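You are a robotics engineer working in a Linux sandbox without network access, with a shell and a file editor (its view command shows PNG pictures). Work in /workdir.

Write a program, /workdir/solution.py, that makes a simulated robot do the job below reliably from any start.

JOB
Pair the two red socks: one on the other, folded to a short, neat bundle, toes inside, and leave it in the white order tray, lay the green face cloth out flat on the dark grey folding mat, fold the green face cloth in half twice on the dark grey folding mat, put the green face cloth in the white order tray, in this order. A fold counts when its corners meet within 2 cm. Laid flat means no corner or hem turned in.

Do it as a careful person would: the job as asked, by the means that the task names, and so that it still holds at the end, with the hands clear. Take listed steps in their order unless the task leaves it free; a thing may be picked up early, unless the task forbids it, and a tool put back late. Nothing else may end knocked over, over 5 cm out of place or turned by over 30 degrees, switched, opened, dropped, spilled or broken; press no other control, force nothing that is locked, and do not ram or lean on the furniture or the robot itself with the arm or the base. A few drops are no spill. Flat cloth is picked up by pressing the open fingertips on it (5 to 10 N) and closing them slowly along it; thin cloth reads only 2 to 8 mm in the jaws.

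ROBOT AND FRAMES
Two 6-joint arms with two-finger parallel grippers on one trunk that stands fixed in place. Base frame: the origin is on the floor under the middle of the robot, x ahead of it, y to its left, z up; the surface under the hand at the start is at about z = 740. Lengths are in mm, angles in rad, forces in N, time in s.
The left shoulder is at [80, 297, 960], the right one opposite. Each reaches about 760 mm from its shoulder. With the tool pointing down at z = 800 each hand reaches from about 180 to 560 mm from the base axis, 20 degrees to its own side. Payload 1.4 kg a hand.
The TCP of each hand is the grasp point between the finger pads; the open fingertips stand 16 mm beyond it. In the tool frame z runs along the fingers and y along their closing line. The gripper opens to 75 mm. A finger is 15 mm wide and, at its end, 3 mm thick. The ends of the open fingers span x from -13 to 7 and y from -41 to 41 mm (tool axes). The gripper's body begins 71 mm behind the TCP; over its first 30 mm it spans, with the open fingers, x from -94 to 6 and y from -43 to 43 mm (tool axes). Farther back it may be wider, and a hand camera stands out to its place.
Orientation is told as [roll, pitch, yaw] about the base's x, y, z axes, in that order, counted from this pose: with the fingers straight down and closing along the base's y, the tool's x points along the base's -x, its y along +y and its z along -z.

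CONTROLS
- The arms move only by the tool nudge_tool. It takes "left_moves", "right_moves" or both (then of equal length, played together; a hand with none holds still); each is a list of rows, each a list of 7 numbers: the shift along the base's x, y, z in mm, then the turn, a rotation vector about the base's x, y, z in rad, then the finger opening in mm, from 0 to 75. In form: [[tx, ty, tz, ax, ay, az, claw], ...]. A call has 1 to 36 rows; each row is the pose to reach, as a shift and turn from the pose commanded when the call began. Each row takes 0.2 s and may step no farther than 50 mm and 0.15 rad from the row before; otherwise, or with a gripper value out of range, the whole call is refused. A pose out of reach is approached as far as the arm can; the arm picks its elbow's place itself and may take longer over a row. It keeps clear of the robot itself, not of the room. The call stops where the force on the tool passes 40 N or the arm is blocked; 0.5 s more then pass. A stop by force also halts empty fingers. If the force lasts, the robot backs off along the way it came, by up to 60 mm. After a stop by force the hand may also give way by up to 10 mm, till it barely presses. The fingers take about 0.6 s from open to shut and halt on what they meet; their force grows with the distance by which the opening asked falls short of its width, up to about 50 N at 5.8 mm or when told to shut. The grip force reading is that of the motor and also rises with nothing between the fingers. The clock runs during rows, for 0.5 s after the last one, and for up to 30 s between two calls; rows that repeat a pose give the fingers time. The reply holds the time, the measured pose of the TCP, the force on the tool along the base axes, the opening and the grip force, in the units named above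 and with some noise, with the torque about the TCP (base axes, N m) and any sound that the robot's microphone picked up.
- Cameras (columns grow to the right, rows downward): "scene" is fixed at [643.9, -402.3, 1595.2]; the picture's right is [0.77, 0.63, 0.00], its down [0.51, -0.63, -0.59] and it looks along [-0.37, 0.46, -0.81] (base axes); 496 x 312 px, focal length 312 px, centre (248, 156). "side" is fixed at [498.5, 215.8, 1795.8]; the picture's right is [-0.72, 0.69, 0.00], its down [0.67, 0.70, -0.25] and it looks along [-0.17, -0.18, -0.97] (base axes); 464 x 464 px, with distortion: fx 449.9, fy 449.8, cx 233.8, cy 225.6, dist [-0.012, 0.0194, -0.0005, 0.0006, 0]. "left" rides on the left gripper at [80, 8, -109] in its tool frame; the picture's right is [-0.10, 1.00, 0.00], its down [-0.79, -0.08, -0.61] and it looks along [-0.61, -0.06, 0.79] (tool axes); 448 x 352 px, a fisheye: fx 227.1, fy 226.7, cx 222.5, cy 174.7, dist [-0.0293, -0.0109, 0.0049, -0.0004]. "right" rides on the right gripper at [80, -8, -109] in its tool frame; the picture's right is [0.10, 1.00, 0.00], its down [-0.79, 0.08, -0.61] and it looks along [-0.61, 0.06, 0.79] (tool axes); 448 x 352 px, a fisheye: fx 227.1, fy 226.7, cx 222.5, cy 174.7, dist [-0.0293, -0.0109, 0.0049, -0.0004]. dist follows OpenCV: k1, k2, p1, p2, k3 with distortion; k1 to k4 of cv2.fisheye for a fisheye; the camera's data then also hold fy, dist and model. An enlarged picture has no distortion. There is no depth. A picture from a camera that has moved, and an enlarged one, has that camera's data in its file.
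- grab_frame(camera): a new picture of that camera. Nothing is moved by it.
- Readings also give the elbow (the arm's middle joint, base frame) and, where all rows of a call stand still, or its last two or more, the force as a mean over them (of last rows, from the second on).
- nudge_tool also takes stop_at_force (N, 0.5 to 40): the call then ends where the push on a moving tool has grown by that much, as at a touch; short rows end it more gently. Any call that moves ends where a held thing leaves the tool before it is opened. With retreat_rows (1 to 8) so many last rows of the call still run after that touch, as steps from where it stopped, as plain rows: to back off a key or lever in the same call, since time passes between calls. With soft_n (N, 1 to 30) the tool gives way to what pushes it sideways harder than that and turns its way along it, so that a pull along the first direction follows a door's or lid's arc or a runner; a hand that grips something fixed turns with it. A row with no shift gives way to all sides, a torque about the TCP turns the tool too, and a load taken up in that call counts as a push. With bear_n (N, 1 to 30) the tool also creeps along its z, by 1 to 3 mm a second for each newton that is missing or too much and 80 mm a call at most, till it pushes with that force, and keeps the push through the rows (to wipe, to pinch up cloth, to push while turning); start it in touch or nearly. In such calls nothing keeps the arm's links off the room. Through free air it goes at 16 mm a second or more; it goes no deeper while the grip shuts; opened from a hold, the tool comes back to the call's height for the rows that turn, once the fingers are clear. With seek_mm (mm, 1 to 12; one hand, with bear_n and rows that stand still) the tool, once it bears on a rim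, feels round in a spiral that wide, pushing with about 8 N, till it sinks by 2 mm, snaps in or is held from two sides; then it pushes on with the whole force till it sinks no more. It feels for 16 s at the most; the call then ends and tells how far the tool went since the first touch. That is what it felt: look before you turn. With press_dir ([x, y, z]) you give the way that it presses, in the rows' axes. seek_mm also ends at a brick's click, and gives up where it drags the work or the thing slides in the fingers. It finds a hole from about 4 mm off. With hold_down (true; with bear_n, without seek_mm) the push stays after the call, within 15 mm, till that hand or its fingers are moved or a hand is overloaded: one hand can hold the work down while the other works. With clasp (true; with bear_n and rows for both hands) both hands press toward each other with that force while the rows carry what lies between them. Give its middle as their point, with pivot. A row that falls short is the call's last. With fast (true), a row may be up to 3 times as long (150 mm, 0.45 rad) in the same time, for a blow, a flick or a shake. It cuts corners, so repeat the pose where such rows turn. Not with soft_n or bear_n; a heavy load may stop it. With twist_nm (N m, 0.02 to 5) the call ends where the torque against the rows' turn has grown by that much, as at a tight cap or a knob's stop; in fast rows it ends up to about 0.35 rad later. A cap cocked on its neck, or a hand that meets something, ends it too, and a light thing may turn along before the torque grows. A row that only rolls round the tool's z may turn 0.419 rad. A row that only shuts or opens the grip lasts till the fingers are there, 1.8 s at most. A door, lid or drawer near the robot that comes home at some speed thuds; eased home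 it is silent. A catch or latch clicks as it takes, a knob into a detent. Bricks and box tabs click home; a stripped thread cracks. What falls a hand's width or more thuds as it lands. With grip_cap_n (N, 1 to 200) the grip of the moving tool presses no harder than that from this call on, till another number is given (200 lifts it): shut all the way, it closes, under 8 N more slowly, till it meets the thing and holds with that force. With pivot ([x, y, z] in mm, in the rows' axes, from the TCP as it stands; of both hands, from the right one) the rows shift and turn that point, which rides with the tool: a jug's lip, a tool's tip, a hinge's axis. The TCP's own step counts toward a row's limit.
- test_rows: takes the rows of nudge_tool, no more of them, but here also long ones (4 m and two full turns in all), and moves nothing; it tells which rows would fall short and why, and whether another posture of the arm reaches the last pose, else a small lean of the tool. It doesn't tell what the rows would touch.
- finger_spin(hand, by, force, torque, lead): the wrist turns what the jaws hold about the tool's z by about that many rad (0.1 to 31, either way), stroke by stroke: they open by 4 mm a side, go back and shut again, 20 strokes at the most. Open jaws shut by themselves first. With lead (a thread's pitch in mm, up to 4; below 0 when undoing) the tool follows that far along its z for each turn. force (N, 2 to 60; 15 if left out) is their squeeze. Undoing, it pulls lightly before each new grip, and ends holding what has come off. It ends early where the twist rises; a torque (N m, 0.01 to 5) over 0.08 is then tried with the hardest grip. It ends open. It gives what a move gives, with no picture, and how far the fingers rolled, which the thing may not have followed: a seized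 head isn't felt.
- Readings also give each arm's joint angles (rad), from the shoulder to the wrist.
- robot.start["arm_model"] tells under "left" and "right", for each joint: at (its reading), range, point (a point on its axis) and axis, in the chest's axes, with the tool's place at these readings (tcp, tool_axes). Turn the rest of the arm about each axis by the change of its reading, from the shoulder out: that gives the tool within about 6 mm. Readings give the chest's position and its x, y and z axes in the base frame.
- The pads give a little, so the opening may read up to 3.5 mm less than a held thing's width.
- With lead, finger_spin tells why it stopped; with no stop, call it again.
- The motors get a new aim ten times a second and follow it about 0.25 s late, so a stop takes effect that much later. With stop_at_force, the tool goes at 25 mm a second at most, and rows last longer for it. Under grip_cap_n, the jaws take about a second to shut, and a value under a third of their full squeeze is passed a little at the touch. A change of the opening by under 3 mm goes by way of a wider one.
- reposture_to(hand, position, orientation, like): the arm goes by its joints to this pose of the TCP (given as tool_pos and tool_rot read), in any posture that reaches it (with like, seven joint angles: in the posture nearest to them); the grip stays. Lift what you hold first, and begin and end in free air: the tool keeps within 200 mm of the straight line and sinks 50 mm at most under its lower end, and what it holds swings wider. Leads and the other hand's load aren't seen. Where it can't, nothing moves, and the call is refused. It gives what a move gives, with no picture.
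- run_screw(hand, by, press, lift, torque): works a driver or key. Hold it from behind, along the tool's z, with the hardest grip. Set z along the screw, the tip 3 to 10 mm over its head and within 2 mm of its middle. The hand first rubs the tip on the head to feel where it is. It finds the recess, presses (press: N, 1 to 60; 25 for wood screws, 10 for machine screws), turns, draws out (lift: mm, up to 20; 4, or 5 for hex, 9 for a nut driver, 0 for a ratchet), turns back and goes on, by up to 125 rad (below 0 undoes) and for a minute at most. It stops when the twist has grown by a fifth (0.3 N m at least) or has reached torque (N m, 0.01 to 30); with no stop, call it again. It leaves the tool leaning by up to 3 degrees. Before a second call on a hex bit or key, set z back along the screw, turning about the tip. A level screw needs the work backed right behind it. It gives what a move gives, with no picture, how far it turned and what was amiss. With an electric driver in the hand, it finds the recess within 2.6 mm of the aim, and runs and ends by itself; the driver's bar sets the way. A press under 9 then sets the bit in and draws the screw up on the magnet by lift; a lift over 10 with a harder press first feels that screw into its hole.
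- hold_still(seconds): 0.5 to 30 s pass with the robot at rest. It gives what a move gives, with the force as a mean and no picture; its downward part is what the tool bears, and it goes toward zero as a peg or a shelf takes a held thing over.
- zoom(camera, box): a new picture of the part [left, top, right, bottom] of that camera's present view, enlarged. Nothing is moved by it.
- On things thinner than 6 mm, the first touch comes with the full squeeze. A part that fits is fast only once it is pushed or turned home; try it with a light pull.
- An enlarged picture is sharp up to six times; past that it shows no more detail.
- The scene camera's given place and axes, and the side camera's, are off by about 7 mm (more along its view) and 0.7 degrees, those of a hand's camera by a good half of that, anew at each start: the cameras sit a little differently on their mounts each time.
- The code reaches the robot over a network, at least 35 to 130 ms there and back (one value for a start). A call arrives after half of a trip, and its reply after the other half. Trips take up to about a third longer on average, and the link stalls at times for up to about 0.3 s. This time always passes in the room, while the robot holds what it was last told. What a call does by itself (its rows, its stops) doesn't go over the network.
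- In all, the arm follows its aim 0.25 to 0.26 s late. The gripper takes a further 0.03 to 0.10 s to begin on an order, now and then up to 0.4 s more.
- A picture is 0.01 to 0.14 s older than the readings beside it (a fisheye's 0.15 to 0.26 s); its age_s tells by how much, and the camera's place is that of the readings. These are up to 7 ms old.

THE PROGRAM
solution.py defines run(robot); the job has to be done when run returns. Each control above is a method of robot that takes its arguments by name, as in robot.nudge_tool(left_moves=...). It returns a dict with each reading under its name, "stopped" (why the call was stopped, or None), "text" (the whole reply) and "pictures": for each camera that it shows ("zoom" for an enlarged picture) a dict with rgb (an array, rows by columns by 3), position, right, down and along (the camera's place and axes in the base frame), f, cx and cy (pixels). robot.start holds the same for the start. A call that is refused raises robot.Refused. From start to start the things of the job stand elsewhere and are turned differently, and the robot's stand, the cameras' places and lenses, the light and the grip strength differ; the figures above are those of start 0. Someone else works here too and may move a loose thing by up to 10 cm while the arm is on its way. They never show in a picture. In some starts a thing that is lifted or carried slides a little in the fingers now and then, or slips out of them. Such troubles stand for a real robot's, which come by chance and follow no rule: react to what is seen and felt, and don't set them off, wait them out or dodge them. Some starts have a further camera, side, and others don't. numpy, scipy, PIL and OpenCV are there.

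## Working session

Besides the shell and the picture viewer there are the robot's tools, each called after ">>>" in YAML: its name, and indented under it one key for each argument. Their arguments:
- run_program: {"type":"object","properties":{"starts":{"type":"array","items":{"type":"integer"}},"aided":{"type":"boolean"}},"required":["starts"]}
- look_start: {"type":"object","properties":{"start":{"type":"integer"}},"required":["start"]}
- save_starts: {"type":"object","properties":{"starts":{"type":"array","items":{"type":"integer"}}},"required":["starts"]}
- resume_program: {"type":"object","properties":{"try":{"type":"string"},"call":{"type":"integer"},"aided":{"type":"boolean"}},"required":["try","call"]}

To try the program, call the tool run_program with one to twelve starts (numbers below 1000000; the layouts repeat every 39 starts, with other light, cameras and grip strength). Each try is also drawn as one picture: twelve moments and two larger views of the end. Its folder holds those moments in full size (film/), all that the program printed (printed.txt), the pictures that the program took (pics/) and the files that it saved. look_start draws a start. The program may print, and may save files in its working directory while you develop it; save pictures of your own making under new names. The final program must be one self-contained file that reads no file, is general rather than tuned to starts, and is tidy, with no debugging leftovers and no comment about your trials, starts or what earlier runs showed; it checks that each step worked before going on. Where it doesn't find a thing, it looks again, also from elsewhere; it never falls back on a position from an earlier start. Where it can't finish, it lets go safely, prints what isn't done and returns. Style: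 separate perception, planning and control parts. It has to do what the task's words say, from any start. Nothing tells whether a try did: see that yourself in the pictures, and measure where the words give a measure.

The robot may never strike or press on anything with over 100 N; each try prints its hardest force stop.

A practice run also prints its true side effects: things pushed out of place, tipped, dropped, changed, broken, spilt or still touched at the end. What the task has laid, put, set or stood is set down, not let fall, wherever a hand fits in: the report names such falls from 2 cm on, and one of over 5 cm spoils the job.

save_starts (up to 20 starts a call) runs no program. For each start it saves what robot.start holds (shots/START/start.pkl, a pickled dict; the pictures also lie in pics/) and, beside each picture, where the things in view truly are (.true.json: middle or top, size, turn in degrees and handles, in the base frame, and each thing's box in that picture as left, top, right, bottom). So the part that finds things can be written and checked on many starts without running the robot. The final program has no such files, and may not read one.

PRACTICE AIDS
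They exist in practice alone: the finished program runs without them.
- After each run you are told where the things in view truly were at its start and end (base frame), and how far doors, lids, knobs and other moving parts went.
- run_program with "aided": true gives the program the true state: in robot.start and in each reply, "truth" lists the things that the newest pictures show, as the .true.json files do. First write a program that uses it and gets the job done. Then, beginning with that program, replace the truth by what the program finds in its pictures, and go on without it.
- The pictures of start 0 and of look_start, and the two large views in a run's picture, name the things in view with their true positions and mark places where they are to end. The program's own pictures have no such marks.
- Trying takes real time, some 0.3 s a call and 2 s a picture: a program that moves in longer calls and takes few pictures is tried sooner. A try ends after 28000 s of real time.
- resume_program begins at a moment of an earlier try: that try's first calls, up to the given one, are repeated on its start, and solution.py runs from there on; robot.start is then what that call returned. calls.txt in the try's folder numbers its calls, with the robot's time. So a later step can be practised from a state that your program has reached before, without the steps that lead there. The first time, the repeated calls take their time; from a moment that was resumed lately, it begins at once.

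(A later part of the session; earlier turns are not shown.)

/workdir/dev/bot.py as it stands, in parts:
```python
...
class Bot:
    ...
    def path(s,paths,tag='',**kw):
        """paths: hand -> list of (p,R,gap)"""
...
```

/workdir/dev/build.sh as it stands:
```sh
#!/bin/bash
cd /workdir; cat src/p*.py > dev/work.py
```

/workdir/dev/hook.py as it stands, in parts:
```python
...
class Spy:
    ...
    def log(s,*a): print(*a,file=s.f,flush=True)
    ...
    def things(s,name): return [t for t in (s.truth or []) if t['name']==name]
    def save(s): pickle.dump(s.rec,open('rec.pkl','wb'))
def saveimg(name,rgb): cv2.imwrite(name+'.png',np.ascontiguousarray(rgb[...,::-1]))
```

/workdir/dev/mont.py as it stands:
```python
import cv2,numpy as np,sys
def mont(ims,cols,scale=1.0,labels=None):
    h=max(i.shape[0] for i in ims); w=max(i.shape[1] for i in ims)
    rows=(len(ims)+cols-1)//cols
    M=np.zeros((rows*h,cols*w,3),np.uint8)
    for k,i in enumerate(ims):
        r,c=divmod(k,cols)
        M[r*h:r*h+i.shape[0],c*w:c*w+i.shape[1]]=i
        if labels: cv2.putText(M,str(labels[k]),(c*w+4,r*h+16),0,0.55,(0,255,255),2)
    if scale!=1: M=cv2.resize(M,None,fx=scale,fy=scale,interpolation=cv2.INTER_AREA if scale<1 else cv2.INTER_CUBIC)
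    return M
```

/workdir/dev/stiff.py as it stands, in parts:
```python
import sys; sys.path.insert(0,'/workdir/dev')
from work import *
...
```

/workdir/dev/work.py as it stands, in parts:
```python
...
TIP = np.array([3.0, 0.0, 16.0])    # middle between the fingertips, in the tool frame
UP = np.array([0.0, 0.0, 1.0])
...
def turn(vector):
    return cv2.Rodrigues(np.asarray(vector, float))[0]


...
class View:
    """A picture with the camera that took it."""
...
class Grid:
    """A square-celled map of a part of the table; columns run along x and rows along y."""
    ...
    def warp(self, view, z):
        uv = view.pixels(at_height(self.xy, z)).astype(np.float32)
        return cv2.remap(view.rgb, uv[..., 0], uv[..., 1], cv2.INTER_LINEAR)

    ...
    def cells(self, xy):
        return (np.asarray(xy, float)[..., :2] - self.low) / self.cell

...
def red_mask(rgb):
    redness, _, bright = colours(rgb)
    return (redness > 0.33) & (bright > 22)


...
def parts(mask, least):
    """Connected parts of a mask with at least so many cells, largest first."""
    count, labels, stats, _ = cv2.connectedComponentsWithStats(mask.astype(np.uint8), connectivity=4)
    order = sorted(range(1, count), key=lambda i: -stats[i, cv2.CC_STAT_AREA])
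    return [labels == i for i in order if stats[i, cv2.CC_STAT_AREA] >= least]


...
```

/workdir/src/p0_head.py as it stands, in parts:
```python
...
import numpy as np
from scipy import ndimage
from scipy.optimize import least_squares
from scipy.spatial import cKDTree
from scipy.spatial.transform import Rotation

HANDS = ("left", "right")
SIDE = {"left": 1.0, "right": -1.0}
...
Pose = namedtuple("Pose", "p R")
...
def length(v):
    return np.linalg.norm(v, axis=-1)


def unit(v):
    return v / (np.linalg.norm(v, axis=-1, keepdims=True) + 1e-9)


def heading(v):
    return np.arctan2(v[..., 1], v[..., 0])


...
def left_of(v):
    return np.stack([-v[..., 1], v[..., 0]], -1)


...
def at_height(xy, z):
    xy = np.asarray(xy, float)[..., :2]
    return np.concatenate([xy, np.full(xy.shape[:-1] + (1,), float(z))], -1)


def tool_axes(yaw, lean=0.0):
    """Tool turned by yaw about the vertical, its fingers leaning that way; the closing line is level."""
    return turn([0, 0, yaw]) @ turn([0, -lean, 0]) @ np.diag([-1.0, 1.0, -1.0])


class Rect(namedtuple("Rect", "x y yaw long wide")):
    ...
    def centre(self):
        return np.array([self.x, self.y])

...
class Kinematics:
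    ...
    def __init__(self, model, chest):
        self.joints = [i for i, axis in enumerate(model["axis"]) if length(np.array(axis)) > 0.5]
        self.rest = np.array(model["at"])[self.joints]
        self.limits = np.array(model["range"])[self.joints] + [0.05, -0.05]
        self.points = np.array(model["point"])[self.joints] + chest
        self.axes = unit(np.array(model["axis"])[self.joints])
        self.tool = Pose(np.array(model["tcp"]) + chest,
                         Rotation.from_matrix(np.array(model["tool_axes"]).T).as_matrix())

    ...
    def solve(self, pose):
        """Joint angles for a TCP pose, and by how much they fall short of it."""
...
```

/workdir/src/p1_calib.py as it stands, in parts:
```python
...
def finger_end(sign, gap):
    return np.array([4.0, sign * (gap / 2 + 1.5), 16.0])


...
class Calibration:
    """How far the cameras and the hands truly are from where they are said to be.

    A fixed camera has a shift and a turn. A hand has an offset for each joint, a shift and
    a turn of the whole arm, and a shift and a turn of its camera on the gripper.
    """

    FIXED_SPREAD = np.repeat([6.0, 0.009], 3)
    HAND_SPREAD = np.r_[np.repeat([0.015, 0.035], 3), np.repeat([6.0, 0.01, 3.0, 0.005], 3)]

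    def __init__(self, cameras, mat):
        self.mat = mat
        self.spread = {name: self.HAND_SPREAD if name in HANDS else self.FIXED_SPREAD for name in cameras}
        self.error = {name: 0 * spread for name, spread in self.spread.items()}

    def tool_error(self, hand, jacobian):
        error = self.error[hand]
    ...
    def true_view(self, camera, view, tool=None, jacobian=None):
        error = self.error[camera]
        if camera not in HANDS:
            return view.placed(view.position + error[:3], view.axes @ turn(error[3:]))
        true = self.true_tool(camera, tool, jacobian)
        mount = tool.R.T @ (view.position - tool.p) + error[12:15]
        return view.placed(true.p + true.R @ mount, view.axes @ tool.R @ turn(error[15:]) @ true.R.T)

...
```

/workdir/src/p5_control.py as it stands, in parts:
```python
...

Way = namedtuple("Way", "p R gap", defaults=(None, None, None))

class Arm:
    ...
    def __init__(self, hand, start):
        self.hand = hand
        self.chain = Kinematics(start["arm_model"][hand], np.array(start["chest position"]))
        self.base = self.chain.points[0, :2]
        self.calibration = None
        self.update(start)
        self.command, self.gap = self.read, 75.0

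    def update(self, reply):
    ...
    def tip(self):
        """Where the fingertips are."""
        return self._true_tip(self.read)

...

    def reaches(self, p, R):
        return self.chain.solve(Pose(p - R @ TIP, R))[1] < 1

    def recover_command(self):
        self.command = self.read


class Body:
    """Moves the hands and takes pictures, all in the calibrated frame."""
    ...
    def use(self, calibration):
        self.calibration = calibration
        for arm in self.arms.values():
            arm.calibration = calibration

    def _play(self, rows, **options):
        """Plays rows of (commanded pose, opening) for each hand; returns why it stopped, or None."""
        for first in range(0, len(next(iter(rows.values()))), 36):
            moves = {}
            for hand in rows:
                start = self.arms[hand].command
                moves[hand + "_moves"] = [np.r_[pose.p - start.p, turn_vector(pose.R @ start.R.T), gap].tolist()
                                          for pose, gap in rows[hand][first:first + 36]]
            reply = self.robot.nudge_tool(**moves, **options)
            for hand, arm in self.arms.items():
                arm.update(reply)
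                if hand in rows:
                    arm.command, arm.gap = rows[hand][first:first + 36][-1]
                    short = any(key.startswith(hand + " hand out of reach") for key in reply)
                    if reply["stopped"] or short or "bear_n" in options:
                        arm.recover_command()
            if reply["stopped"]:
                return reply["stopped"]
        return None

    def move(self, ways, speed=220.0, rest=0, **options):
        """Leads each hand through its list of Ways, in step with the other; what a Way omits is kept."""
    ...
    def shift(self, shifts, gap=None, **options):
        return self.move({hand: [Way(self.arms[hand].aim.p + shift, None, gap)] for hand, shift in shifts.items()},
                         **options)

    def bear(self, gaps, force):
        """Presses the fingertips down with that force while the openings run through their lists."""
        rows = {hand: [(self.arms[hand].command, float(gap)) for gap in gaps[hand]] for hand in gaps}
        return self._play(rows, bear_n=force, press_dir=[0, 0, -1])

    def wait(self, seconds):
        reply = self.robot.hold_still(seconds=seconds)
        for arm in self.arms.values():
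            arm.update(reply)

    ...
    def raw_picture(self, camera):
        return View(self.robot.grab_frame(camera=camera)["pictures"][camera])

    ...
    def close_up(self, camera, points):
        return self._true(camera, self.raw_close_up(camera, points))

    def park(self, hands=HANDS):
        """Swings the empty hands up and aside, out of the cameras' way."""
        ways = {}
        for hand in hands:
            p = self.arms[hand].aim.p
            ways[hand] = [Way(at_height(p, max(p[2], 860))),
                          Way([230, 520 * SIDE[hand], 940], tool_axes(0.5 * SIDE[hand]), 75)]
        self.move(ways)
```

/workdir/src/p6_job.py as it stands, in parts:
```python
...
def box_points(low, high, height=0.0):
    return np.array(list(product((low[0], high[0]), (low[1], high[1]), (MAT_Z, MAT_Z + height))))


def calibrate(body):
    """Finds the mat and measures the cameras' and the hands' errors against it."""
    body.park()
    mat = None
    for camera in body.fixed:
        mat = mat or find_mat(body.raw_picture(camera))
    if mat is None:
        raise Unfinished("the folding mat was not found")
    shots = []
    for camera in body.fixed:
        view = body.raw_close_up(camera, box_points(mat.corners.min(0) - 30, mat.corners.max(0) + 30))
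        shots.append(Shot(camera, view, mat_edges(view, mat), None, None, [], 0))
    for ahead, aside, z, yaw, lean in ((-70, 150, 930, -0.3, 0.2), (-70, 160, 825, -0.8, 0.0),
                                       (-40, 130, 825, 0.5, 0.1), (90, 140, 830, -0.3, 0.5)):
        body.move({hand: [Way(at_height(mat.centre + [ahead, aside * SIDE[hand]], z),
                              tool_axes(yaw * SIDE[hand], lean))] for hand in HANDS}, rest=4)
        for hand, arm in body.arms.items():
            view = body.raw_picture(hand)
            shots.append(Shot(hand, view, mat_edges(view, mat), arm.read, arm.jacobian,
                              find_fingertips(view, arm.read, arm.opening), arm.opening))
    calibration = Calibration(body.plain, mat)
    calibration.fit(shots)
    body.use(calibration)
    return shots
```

```bash
cd /workdir; sed -i 's/return np.array(\[4.0, sign \* (gap \/ 2 + 1.5), 16.0\])/return np.array([5.3, sign * (gap \/ 2 + 2.3), 16.0])/; s/np.repeat(\[6.0, 0.01, 3.0, 0.005\], 3)/np.repeat([6.0, 0.01, 4.0, 0.005], 3)/' src/p1_calib.py; dev/build.sh
cat > dev/viz.py <<'E'
import sys,glob,json; sys.path.insert(0,'/workdir/dev')
from work import *
from hook import *
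from mont import mont
def loadview(path):
    d=json.load(open(path+'.json')); d['rgb']=cv2.imread(path+'.png')[...,::-1].copy(); return View(d)
def gridimg(g,rgb,step=50):
    im=np.ascontiguousarray(rgb[...,::-1]).copy()
    lo=g.low; hi=g.xy[-1,-1]
    for x in range(int(np.ceil(lo[0]/step))*step,int(hi[0]),step):
        for y in range(int(np.ceil(lo[1]/step))*step,int(hi[1]),step):
            cv2.circle(im,tuple(g.cells([x,y]).round().astype(int)),1,(255,255,255),-1)
        cv2.putText(im,str(x),(int(g.cells([x,0])[0])-12,12),0,.4,(0,255,255),1)
    for y in range(int(np.ceil(lo[1]/step))*step,int(hi[1]),step): cv2.putText(im,str(y),(2,int(g.cells([0,y])[1])+4),0,.4,(0,255,255),1)
    return im
E
python3 - <<'E'
import sys; sys.path.insert(0,'/workdir/dev')
from viz import *
c,shots=pickle.load(open('dev/cal_2.pkl','rb'))
g=Grid((250,-190),(650,150),0.6)
cv2.imwrite('dev/m1.png',mont([gridimg(g,g.warp(c.true_view(s.camera,s.view),750)) for s in shots[:2]],2))
E
```

```text
(no output)
```

View /workdir/dev/m1.png

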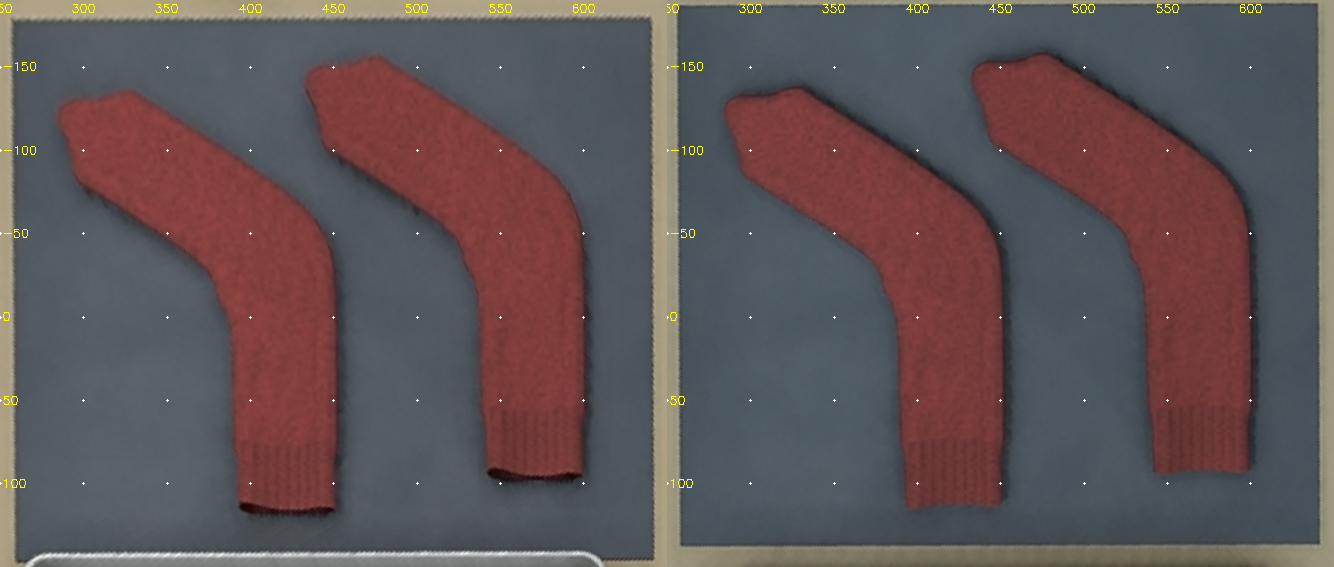

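```bash
cd /workdir
python3 - <<'E'
import re
p='/workdir/src/p0_head.py'; s=open(p).read()
s=s.replace("""        self.limits = np.array(model["range"])[self.joints] + [0.05, -0.05]
""","""        self.limits = np.array(model["range"])[self.joints] + [0.07, -0.07]
        self.limits[2, 0] = 0.45        # the elbow is never asked to stretch right out
""")
s=s.replace("from scipy import ndimage\n","from scipy import ndimage, sparse\n").replace("from scipy.spatial import cKDTree\n","from scipy.sparse.csgraph import dijkstra\nfrom scipy.spatial import cKDTree\n")
open(p,'w').write(s)
p='/workdir/src/p5_control.py'; s=open(p).read()
s=s.replace("""    def recover_command(self):
        self.command = self.read
""","""    def within_reach(self, p, R):
        \"\"\"The point itself, or the nearest one towards the shoulder that the hand reaches.\"\"\"
        inward = np.r_[unit(self.base - p[:2]), 0]
        return next((p + step * inward for step in range(0, 200, 10) if self.reaches(p + step * inward, R)), p)
""")
s=s.replace("""                    arm.command, arm.gap = rows[hand][first:first + 36][-1]
                    short = any(key.startswith(hand + " hand out of reach") for key in reply)
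                    if reply["stopped"] or short or "bear_n" in options:
                        arm.recover_command()
            if reply["stopped"]:
                return reply["stopped"]
""","""                    arm.command, arm.gap = rows[hand][first:first + 36][-1]
                    if problem:
                        arm.command = arm.read
                    elif "bear_n" in options:
                        arm.command = Pose(np.r_[arm.command.p[:2], arm.read.p[2] - PRESS_DEPTH], arm.command.R)
            if problem:
                return problem
""")
s=s.replace("""            for hand, arm in self.arms.items():
                arm.update(reply)
                if hand in rows:""","""            problem = reply["stopped"] or next((key for key in reply if "out of reach" in key), None)
            for hand, arm in self.arms.items():
                arm.update(reply)
                if hand in rows:""")
s=s.replace('''Way = namedtuple''','''PRESS_DEPTH = 15.0      # about how far below pressed-down fingertips the soft arm is commanded

Way = namedtuple''')
s+='''
    def settle(self, targets, tolerance=(2.0, 2.0, 5.0), tries=2):
        """Corrects the commands until the fingertips are at the target points."""
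        for _ in range(tries):
            errors = {hand: target - self.arms[hand].tip.p for hand, target in targets.items()}
            if all((np.abs(error) < tolerance).all() for error in errors.values()):
                break
            self.shift(errors, rest=1)
'''
open(p,'w').write(s)
p='/workdir/src/p6_job.py'; s=open(p).read()
s=s.replace("""        body.move({hand: [Way(at_height(mat.centre + [ahead, aside * SIDE[hand]], z),
                              tool_axes(yaw * SIDE[hand], lean))] for hand in HANDS}, rest=4)
""","""        ways = {}
        for hand, arm in body.arms.items():
            R = tool_axes(yaw * SIDE[hand], lean)
            ways[hand] = [Way(arm.within_reach(at_height(mat.centre + [ahead, aside * SIDE[hand]], z), R), R)]
        body.move(ways, rest=4)
""")
open(p,'w').write(s)
E
cat > src/p2_socks.py <<'E'


# ======================================================================================
# Perception: socks
# ======================================================================================

class Sock(namedtuple("Sock", "toe heel cuff width points")):
    """A sock lying flat: its middle line from the toe by the heel to the cuff, and the points it covers."""

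    @property
    def foot(self):
        return length(self.heel - self.toe)

    @property
    def size(self):
        return self.foot + length(self.cuff - self.heel)

    def at(self, s):
        """The point so far from the toe, and the way to the cuff there."""
        way = unit(self.heel - self.toe) if s < self.foot else unit(self.cuff - self.heel)
        return self.heel + (s - self.foot) * way, way


def read_sock(points, cell):
    """Fits a bent middle line to the points of a long strip; the blunter end is the cuff."""
    pairs = cKDTree(points).query_pairs(2.3 * cell, output_type="ndarray")
    graph = sparse.coo_matrix((length(points[pairs[:, 0]] - points[pairs[:, 1]]), pairs.T), (len(points),) * 2)
    far = dijkstra(graph, False, 0)
    for _ in range(2):
        near, far = far, dijkstra(graph, False, np.where(np.isfinite(far), far, 0).argmax())
    share = near / (near + far)
    ends = []
    for half in (share, 1 - share):
        outer, inner = (points[(half > low) & (half < low + 0.12)].mean(0) for low in (0.14, 0.28))
        way, limb = unit(outer - inner), points[half < 0.42]
        for _ in range(3):
            along, across = (limb - outer) @ way, (limb - outer) @ left_of(way)
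            stations = np.arange(along.max() - 105, along.max() - 35, 6.0)
            slices = [across[np.abs(along - s) < 3] for s in stations]
            known = [(s, (c.min() + c.max()) / 2, np.ptp(c)) for s, c in zip(stations, slices) if len(c)]
            s, middle, width = np.transpose(known)
            slope, offset = np.polyfit(s, middle, 1)
            outer, way = outer + offset * left_of(way), unit(way + slope * left_of(way))
        along = (limb - outer) @ way
        reach = np.percentile(along, 99.5)
        ends.append(((along > reach - 14).sum(), outer + reach * way, way, np.median(width) + cell))
    (_, toe, toe_way, width), (_, cuff, cuff_way, _) = sorted(ends, key=lambda end: end[0])
    heel = points[np.abs(share - 0.5) < 0.03].mean(0)
    if abs(toe_way @ left_of(cuff_way)) > 0.3:
        heel = toe + toe_way * np.linalg.solve(np.c_[toe_way, -cuff_way], cuff - toe)[0]
    return Sock(toe, heel, cuff, width, points)
E
dev/build.sh
cat >> dev/hook.py <<'E'
def begin(robot,fresh=False):
    import work as W
    spy=Spy(robot); b=W.Body(spy); spy.body=b
    f=f'/workdir/dev/cal_{spy.number}.pkl'
    if fresh or not os.path.exists(f):
        shots=W.calibrate(b); pickle.dump((b.calibration,shots),open(f,'wb'))
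    else: b.use(pickle.load(open(f,'rb'))[0])
    return spy,b
def resume(robot):
    import work as W
    spy=Spy(robot); st=pickle.load(open(f'/workdir/shots/{spy.number}/start.pkl','rb'))
    spy.start=st; b=W.Body(spy); spy.body=b; b.use(pickle.load(open(f'/workdir/dev/cal_{spy.number}.pkl','rb'))[0])
    b.wait(0.5)
    for a in b.arms.values(): a.command=a.read; a.gap=a.opening if a.opening>20 else 0
    return spy,b
def snap(b,name,centre,rad=150,h=60,cams=('scene','side')):
    import work as W
    c=np.array(centre[:2],float); ims=[]
    for cam in cams:
        if cam in W.HANDS: ims.append(b.raw_picture(cam).rgb)
        elif cam in b.plain: ims.append(b.close_up(cam,W.box_points(c-rad,c+rad,h)).rgb)
    b.robot.k=getattr(b.robot,'__dict__').get('k',0)+1
    for cam,im in zip(cams,ims): saveimg(f's{b.robot.k:02d}_{name}_{cam}',im)
E
cat > dev/show.py <<'E'
import sys,glob,os; sys.path.insert(0,'/workdir/dev')
from mont import *
pat=sys.argv[1]; cols=int(sys.argv[2]) if len(sys.argv)>2 else 4; sc=float(sys.argv[3]) if len(sys.argv)>3 else 0.8
fs=[f for p in pat.split(',') for f in sorted(glob.glob('/workdir/runs/'+p))]
cv2.imwrite('/workdir/dev/m1.png',mont([cv2.imread(f) for f in fs],cols,sc,[f.split('/')[3].split('start')[1]+' '+os.path.basename(f)[:-4] for f in fs]))
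E
cat > solution.py <<'E'
import sys; sys.path.insert(0,'/workdir/dev')
from work import *
from hook import *
def socks(b):
    m=b.calibration.mat; g=Grid(m.centre-240,m.centre+240,2.)
    v=b.close_up('scene',box_points(m.centre-210,m.centre+210))
    return sorted([read_sock(g.xy[p],2.) for p in parts(red_mask(g.warp(v,749)),1500)],key=lambda s:s.heel[0])
def pinch(b,G,force=6,close=0):
    b.move({h:[Way(at_height(p,830)),Way(at_height(p,785),R,g)] for h,(p,R,g) in G.items()},rest=2)
    b.settle({h:at_height(p,780) for h,(p,R,g) in G.items()})
    b.shift({h:[0,0,-36] for h in G},speed=100)
    b.bear({h:[g]*4 for h,(p,R,g) in G.items()},force)
    b.bear({h:list(np.linspace(g,close,9))+[close] for h,(p,R,g) in G.items()},force)
def run(robot):
    spy,b=begin(robot); b.park()
    A,B=socks(b); spy.log(A[:4],B[:4])
    c=(A.heel+B.heel)/2
    p1,w1=B.at(50); p2,w2=B.at(B.size-40)
    G={'right':(p1,tool_axes(heading(w1),0.3),75),'left':(p2,tool_axes(heading(w2)-np.pi/2,0.4),45)}
    b.move({h:[Way(at_height(p,850),R,g)] for h,(p,R,g) in G.items()})
    pinch(b,G)
    snap(b,'pinched',c,cams=('scene','left','right'))
    b.shift({h:[0,0,75] for h in G},speed=100,rest=2)
    snap(b,'lifted',c,cams=('scene','left','right'))
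    T={'right':A.at(50)[0],'left':A.at(A.size-40)[0]}
    b.move({h:[Way(at_height(T[h]+[25,0],800)),Way(at_height(T[h],765))] for h in G},speed=100,rest=2)
    b.settle({h:at_height(T[h],758) for h in G})
    snap(b,'placed',c,cams=('scene','left','right'))
    b.move({'right':[Way(gap=75)],'left':[Way(gap=45)]},speed=60,rest=2)
    b.shift({h:[0,0,60] for h in G},speed=100)
    b.park()
    snap(b,'done',c)
    spy.log(spy.things('red sock'))
    spy.save()
E
```

```text
(no output)
```

>>> run_program:
  starts: [2]
  aided: true

```text
start 2: the program ran to its end; ended at 47 s after 26 calls; force stops 0; side effects: none; picture: runs/006_start2/film.png
truly, at the start (base frame, mm): white order tray top [450.0, 265.0, 744.0], turned 90.0 degrees; red sock middle [387.0, -20.0, 746.0]; red sock middle [537.0, -40.0, 746.0]; green face cloth middle [414.0, -303.0, 760.0]; dark grey folding mat top [450.0, -20.0, 742.0], turned 90.0 degrees; white order tray middle [450.0, 265.0, 760.0], turned -90.0 degrees; brown folding box lid flap middle [430.0, -507.0, 741.0], turned to 0.0 degrees (shut 90.0, open 0.0)
truly, at the end (base frame, mm): white order tray top [450.0, 265.0, 744.0], turned 90.0 degrees; red sock middle [380.0, -21.0, 745.0]; red sock middle [382.0, -13.0, 754.0]; green face cloth middle [414.0, -303.0, 760.0]; dark grey folding mat top [450.0, -20.0, 742.0], turned 90.0 degrees; brown folding box left lid wing middle [328.0, -597.0, 741.0], turned to 0.0 degrees (shut 90.0, open 0.0); brown folding box lid flap middle [430.0, -507.0, 741.0], turned to 0.0 degrees (shut 90.0, open 0.0); brown folding box left back ear middle [317.0, -699.0, 741.0], turned to 0.0 degrees (shut 90.0, open 0.0); brown folding box lid middle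 [430.0, -600.0, 741.0], turned to 0.0 degrees (shut 90.0, open 0.0); brown folding box back wall middle [430.0, -698.0, 741.0], turned to -0.0 degrees (shut 90.0, open 0.0); blue t-shirt middle [504.0, 670.0, 742.0]; brown folding box left side middle [317.0, -802.0, 741.0], turned to -0.0 degrees (shut 90.0, open 0.0); brown folding box right lid wing middle [532.0, -597.0, 741.0], turned to 0.0 degrees (shut 90.0, open 0.0); white order tray middle [450.0, 265.0, 760.0], turned -90.0 degrees; brown folding box middle [430.0, -802.0, 741.0], turned 0.0 degrees; brown folding box right back ear middle [543.0, -699.0, 741.0], turned to 0.0 degrees (shut 90.0, open 0.0)
truly, parts that move: brown folding box lid flap turns from 90 (shut) to 0 (open) degrees: 0 at the start, 0 to 0 on the way, 0 at the end; brown folding box left lid wing turns from 90 (shut) to 0 (open) degrees: 0 at the start, 0 to 0 on the way, 0 at the end; brown folding box left back ear turns from 90 (shut) to 0 (open) degrees: 0 at the start, 0 to 0 on the way, 0 at the end; brown folding box lid turns from 90 (shut) to 0 (open) degrees: 0 at the start, 0 to 0 on the way, 0 at the end; brown folding box back wall turns from 90 (shut) to 0 (open) degrees: -0 at the start, -0 to -0 on the way, -0 at the end; brown folding box left side turns from 90 (shut) to 0 (open) degrees: -0 at the start, -0 to -0 on the way, -0 at the end; brown folding box right lid wing turns from 90 (shut) to 0 (open) degrees: 0 at the start, 0 to 0 on the way, 0 at the end; brown folding box right back ear turns from 90 (shut) to 0 (open) degrees: 0 at the start, 0 to 0 on the way, 0 at the end
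```

```bash
cd /workdir; d=$(ls -d runs/* | tail -1); cut -c1-420 $d/log.txt; python3 dev/show.py "${d#runs/}/s*.png" 3 1.0
```

```text
#1 [3|2] nudge  L12 [226.2 514.6 939.4] Fz=-2.6 g=74.9/0 R12 [ 225.1 -518.3  941.7] Fz=-2.4 g=74.9/0
(array([ 288.7, -124.7]), array([419. , -41.1]), array([421.5, 116.8]), np.float64(65.81023512415123)) (array([ 437.4, -145.1]), array([566.9, -62. ]), array([571.9,  96.7]), np.float64(66.28840632154474))
#3 [7|6] nudge  L14 [570.8  54.7 852. ] Fz=-1.8 g=45.3/0 R14 [ 473.8 -119.   854. ] Fz=-0.7 g=74.9/0
#4 [9|8] nudge  L5 [568.9  55.5 785.5] Fz=1.1 g=45.3/0 R5 [ 480.8 -116.1  793.3] Fz=3.0 g=74.9/0
#5 [10|9] nudge  L2 [571.1  55.8 784.4] Fz=2.0 g=45.3/0 R2 [ 480.7 -116.9  781.8] Fz=2.8 g=74.9/0
#6 [11|10] nudge  L2 [572.7  54.8 754.1] Fz=2.7 g=45.3/0 R2 [ 477.4 -118.8  743.7] Fz=2.6 g=74.9/0
#7 [12|14] nudge {'bear_n': 6} L4 [576.1  52.7 745.2] Fz=2.3 g=45.3/0 R4 [ 482.  -116.8  739.6] Fz=6.3 g=74.9/0
#8 [21|59] nudge {'bear_n': 6} L10 [589.6  48.  740.7] Fz=8.8 g=2.7/59 R10 [ 485.  -115.3  738.8] Fz=8.3 g=6.5/7
#12 [23|73] nudge  L6 [564.   59.6 748.7] Fz=-2.8 g=2.7/60 R6 [ 475.4 -119.6  778.2] Fz=-2.6 g=4.4/59
#16 [26|96] nudge  L12 [425.8  76.3 744.6] Fz=3.2 g=2.7/59 R12 [336.5 -98.1 761.5] Fz=2.5 g=4.4/58
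#17 [28|102] nudge  L2 [421.4  75.7 747.3] Fz=-2.3 g=2.7/59 R2 [329.9 -97.9 757.1] Fz=2.0 g=4.4/59
#18 [29|107] nudge  L2 [420.3  76.6 755.7] Fz=-2.1 g=2.7/59 R2 [329.8 -98.1 757. ] Fz=1.1 g=4.4/59
#22 [42|155] nudge  L9 [416.6  78.5 754.5] Fz=-0.5 g=45.5/0 R9 [329.  -97.4 756.6] Fz=0.8 g=75.2/0
#23 [43|159] nudge  L3 [415.5  79.8 812.3] Fz=-2.4 g=45.5/0 R3 [327.9 -99.1 807.4] Fz=-3.6 g=75.2/0
#24 [47|162] nudge  L13 [234.3 519.4 911.3] Fz=-1.6 g=75.0/0 R13 [ 232.6 -520.6  932.1] Fz=-2.6 g=75.2/0
[{'name': 'red sock', 'centre': [380.0, -21.0, 745.0], 'corners': [[286.0, -126.0, 745.0], [332.0, -136.0, 747.0], [427.0, 117.0, 744.0], [375.0, 112.0, 749.0]], 'top_z': 757.0}, {'name': 'red sock', 'centre': [382.0, -13.0, 754.0], 'corners': [[284.0, -114.0, 752.0], [326.0, -121.0, 756.0], [449.0, 100.0, 746.0], [405.0, 119.0, 757.0]], 'top_z': 769.0}]
```

View /workdir/dev/m1.png

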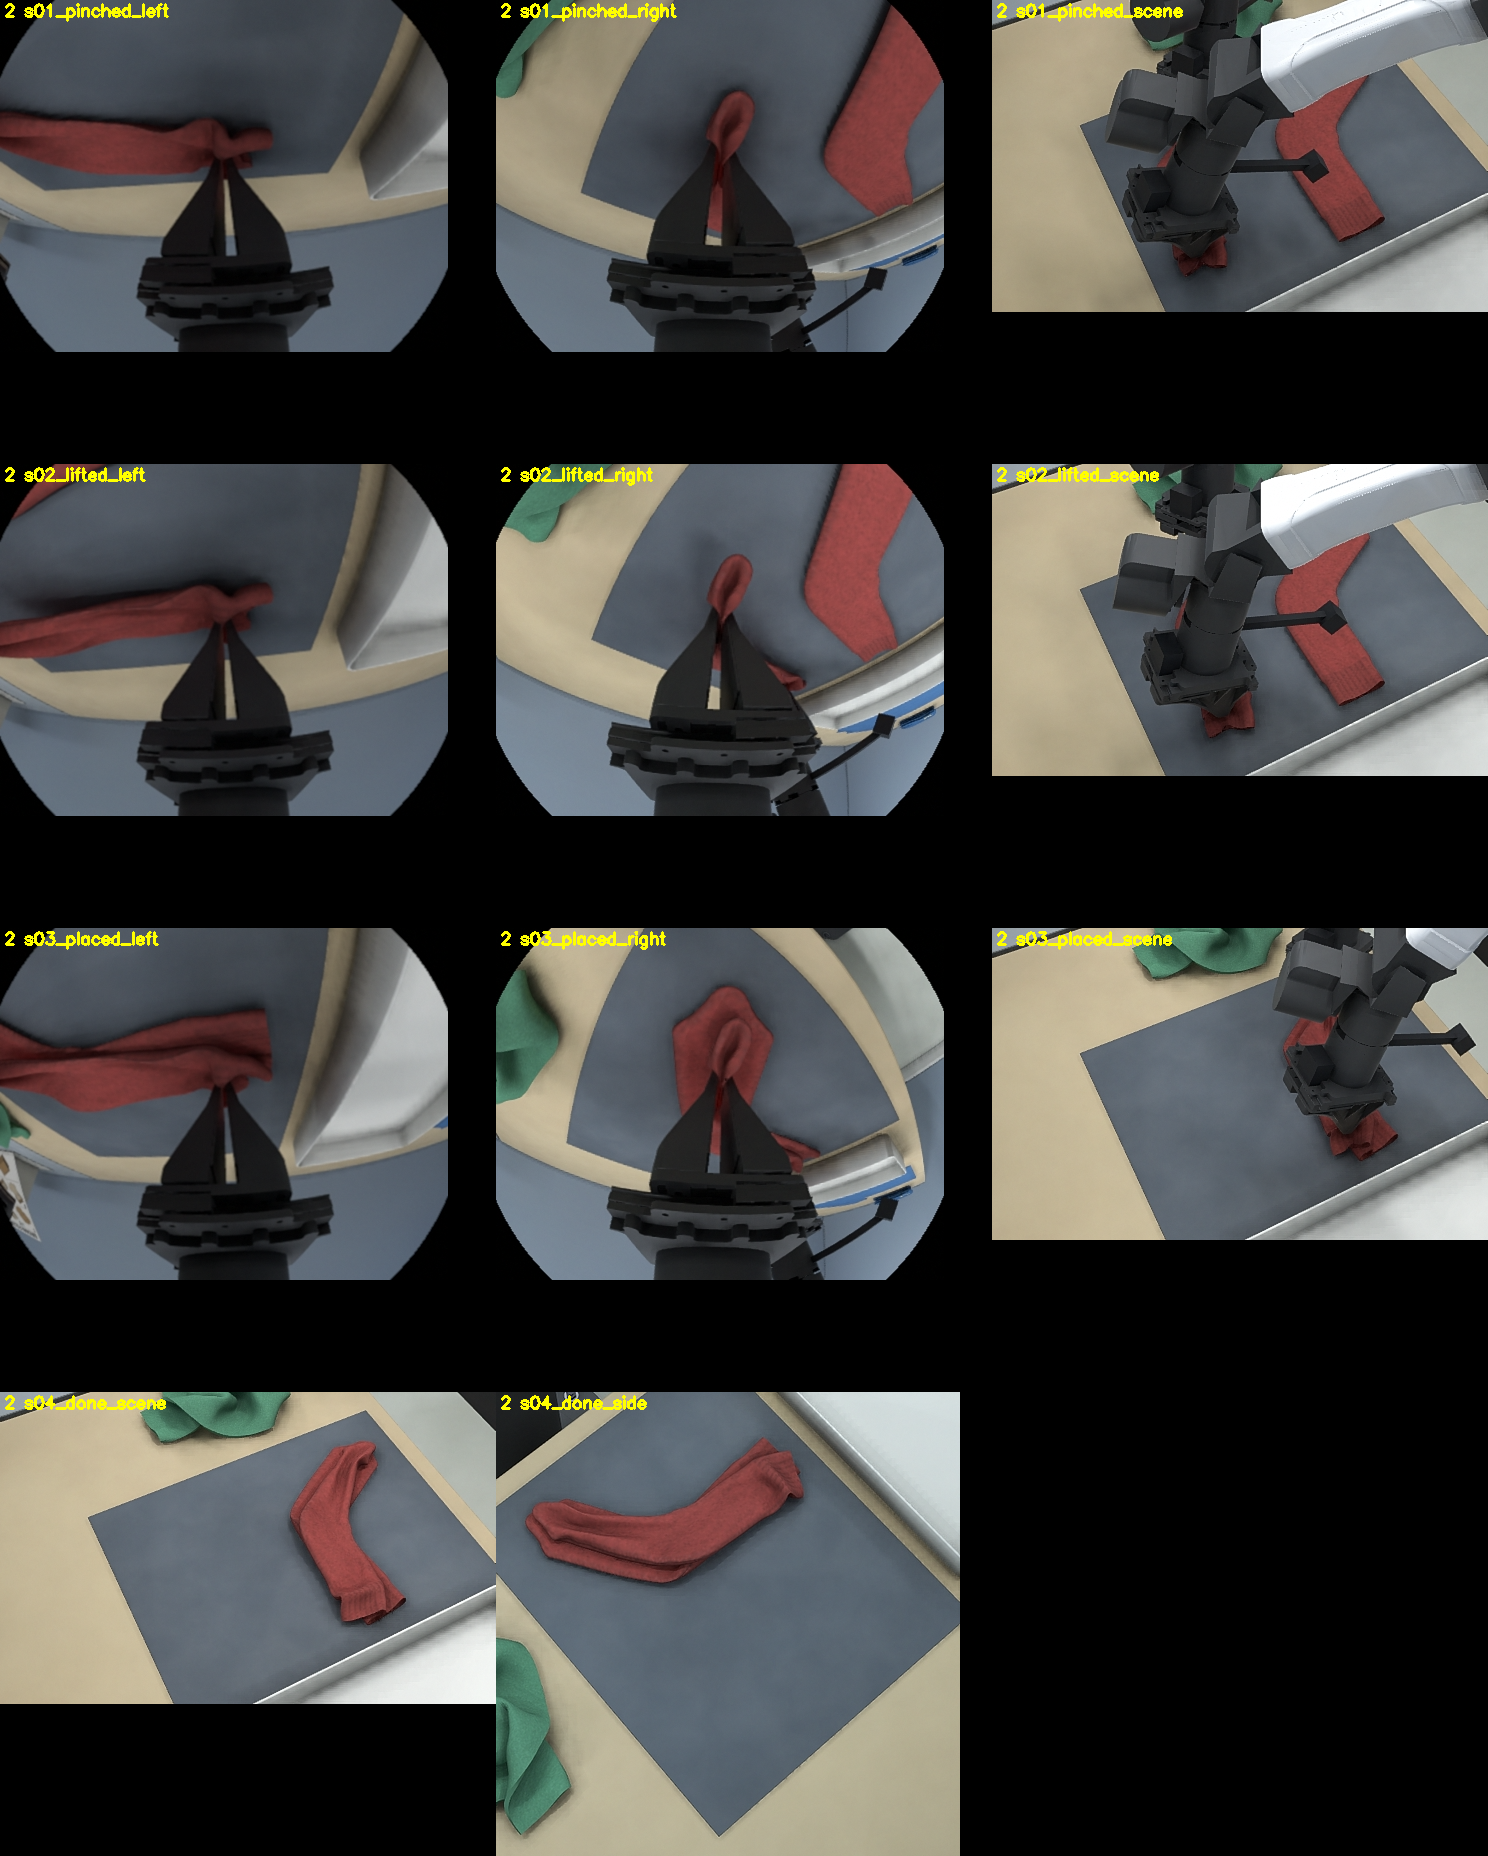

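```bash
cd /workdir
python3 - <<'E'
p='/workdir/src/p5_control.py'; s=open(p).read()
a=s.index("    def bear(self"); b=s.index("    def wait(")
s=s[:a]+'''    def press(self, force, hands, gaps=None, rows=2):
        """Sets the downward push of the soft arms and leads the openings to the gaps."""
        plan = {}
        for hand in hands:
            arm = self.arms[hand]
            give = arm.give(force) - arm.sunk
            arm.sunk = arm.sunk + give
            gap = gaps[hand] if gaps else arm.gap
            plan[hand] = (give, gap)
            rows = max(rows, int(np.ceil(length(give[:3]) / 20)))
        self._play({hand: [(Pose(self.arms[hand].command.p + give[:3] * k / rows + UP * ((rows - k) % 2) * 1.5,
                                 turn(give[3:] * k / rows) @ self.arms[hand].command.R),
                            self.arms[hand].gap + (gap - self.arms[hand].gap) * k / rows) for k in range(1, rows + 1)]
                    for hand, (give, gap) in plan.items()})

'''+s[b:]
s=s.replace("""                    elif "bear_n" in options:
                        arm.command = Pose(np.r_[arm.command.p[:2], arm.read.p[2] - PRESS_DEPTH], arm.command.R)
""","")
s=s.replace("PRESS_DEPTH = 15.0      # about how far below pressed-down fingertips the soft arm is commanded","STIFFNESS = np.array([70.0, 70.0, 70.0, 30.0, 30.0, 10.0]) * 1000      # of the joints, N mm / rad")
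s=s.replace("""        self.command, self.gap = self.read, 75.0
""","""        self.command, self.gap, self.sunk = self.read, 75.0, np.zeros(6)
""")
s=s.replace("""    def reaches(self""","""    def give(self, force):
        \"\"\"The shift and turn by which the command must lead the tool to push straight down so hard.\"\"\"
        push = -force * UP
        return self.jacobian @ (self.jacobian.T @ np.r_[push, np.cross(self.read.R @ TIP, push)] / STIFFNESS)

    def reaches(self""")
open(p,'w').write(s)
E
dev/build.sh
cat > solution.py <<'E'
import sys; sys.path.insert(0,'/workdir/dev')
from work import *
from hook import *
def socks(b):
    m=b.calibration.mat; g=Grid(m.centre-240,m.centre+240,2.)
    v=b.close_up('scene',box_points(m.centre-210,m.centre+210))
    return sorted([read_sock(g.xy[p],2.) for p in parts(red_mask(g.warp(v,749)),1500)],key=lambda s:s.heel[0])
def pinch(b,G,z=744,force=6,close=0):
    b.move({h:[Way(at_height(p,840),R,g),Way(at_height(p,z+22))] for h,(p,R,g) in G.items()},rest=1)
    b.shift({h:at_height(p,z)-b.arms[h].tip.p for h,(p,R,g) in G.items()},speed=100)
    b.press(force,G)
    b.press(force,G,{h:close for h in G},rows=7)
    b.press(0,G)
def grip(b,h,p,yaw):
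    for lean in (.2,.3,.4,.5,.55):
        if b.arms[h].reaches(at_height(p,735),tool_axes(yaw,lean)) and b.arms[h].reaches(at_height(p,840),tool_axes(yaw,lean)): break
    return tool_axes(yaw,lean)
def arc(a,z0,c,z1,yaw0,yaw1,l0,l1,k=0.8,n=8):
    r=length(c-a)/2
    return [Way(at_height(a+(c-a)*(1-np.cos(t))/2,z0+(z1-z0)*t/np.pi+k*r*np.sin(t)),tool_axes(yaw0+(yaw1-yaw0)*t/np.pi,l0+(l1-l0)*t/np.pi)) for t in np.linspace(0,np.pi,n+1)[1:]]
def run(robot):
    print('wall',time.time()%10000)
    spy,b=begin(robot); b.park(); var={0:0,2:1,10:2,12:0,6:1,7:2}[spy.number]
    A,B=socks(b)
    c=A.heel-[20,0]
    S={'right':45,'left':B.size-32}
    G={h:(B.at(S[h])[0],grip(b,h,B.at(S[h])[0],heading(B.at(S[h])[0]-b.arms[h].base)),36) for h in HANDS}
    pinch(b,G,746)
    T={h:A.at(S[h])[0] for h in G}
    b.move({h:[Way(at_height(G[h][0],800)),Way(at_height(T[h]+[30,0],815)),Way(at_height(T[h],772))] for h in G},speed=150,rest=1)
    b.shift({h:at_height(T[h],750)-b.arms[h].tip.p for h in G},speed=100)
    b.press(3,G); b.press(3,G,{h:38 for h in G},rows=5); b.press(0,G)
    b.park(); snap(b,'stack',c,cams=['side'])
    spy.log(spy.things('red sock'))
    # toe fold
    f1,f2=A.at(100)[0],A.at(205)[0]; chord=unit(f2-f1); w=A.at(0)[1]
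    s=25; a=A.at(s)[0]; land=f1+chord*(100-s-15)
    y0=heading(w); y1=2*heading(unit(w+chord))-y0
    h='right'
    if var==0: pinch(b,{h:(a,tool_axes(y0,.5),75)},743); ways=arc(a,742,land,775,y0,y1,.5,-.4)
    if var==1: pinch(b,{h:(a,tool_axes(y0,.5),44)},750); ways=arc(a,742,land,775,y0,y1,.5,-.4)
    if var==2:
        a=A.at(15)[0]; land=f1+chord*(100-25-15)
        pinch(b,{h:(a,tool_axes(y0-np.pi/2,.1),50)},748); ways=arc(a,742,land,775,y0-np.pi/2,y1-np.pi/2,.1,.1)
    b.move({h:ways[:4]},speed=150); snap(b,'mid1',c,cams=['scene'])
    b.move({h:ways[4:]},speed=150,rest=1)
    b.shift({h:np.r_[chord*5,3]},gap=60); b.shift({h:np.r_[chord*20,60]})
    b.park([h]); snap(b,'fold1',c,cams=['side'])
    spy.log(spy.things('red sock'))
    h='left'; w=-A.at(300)[1]; y0=heading(w); y1=2*heading(unit(w-chord))-y0
    s=20; a=A.at(A.size-s)[0]; land=f2-chord*(A.size-205-s-22)
    if var==0: pinch(b,{h:(a,tool_axes(y0,.5),75)},743); ways=arc(a,742,land,790,y0,y1,.5,-.4)
    if var==1: pinch(b,{h:(a,tool_axes(y0,.5),44)},750); ways=arc(a,742,land,790,y0,y1,.5,-.4)
    if var==2:
        a=A.at(A.size-12)[0]
        pinch(b,{h:(a,tool_axes(y0+np.pi/2,.1),50)},748); ways=arc(a,742,land,790,y0+np.pi/2,y1+np.pi/2,.1,.1)
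    b.move({h:ways},speed=150,rest=1)
    b.shift({h:np.r_[-chord*5,3]},gap=60); b.shift({h:np.r_[-chord*20,60]})
    b.park([h]); snap(b,'fold2',c,rad=90)
    spy.log(spy.things('red sock'))
    spy.save(); print('wall',time.time()%10000)
E
```

```text
(no output)
```

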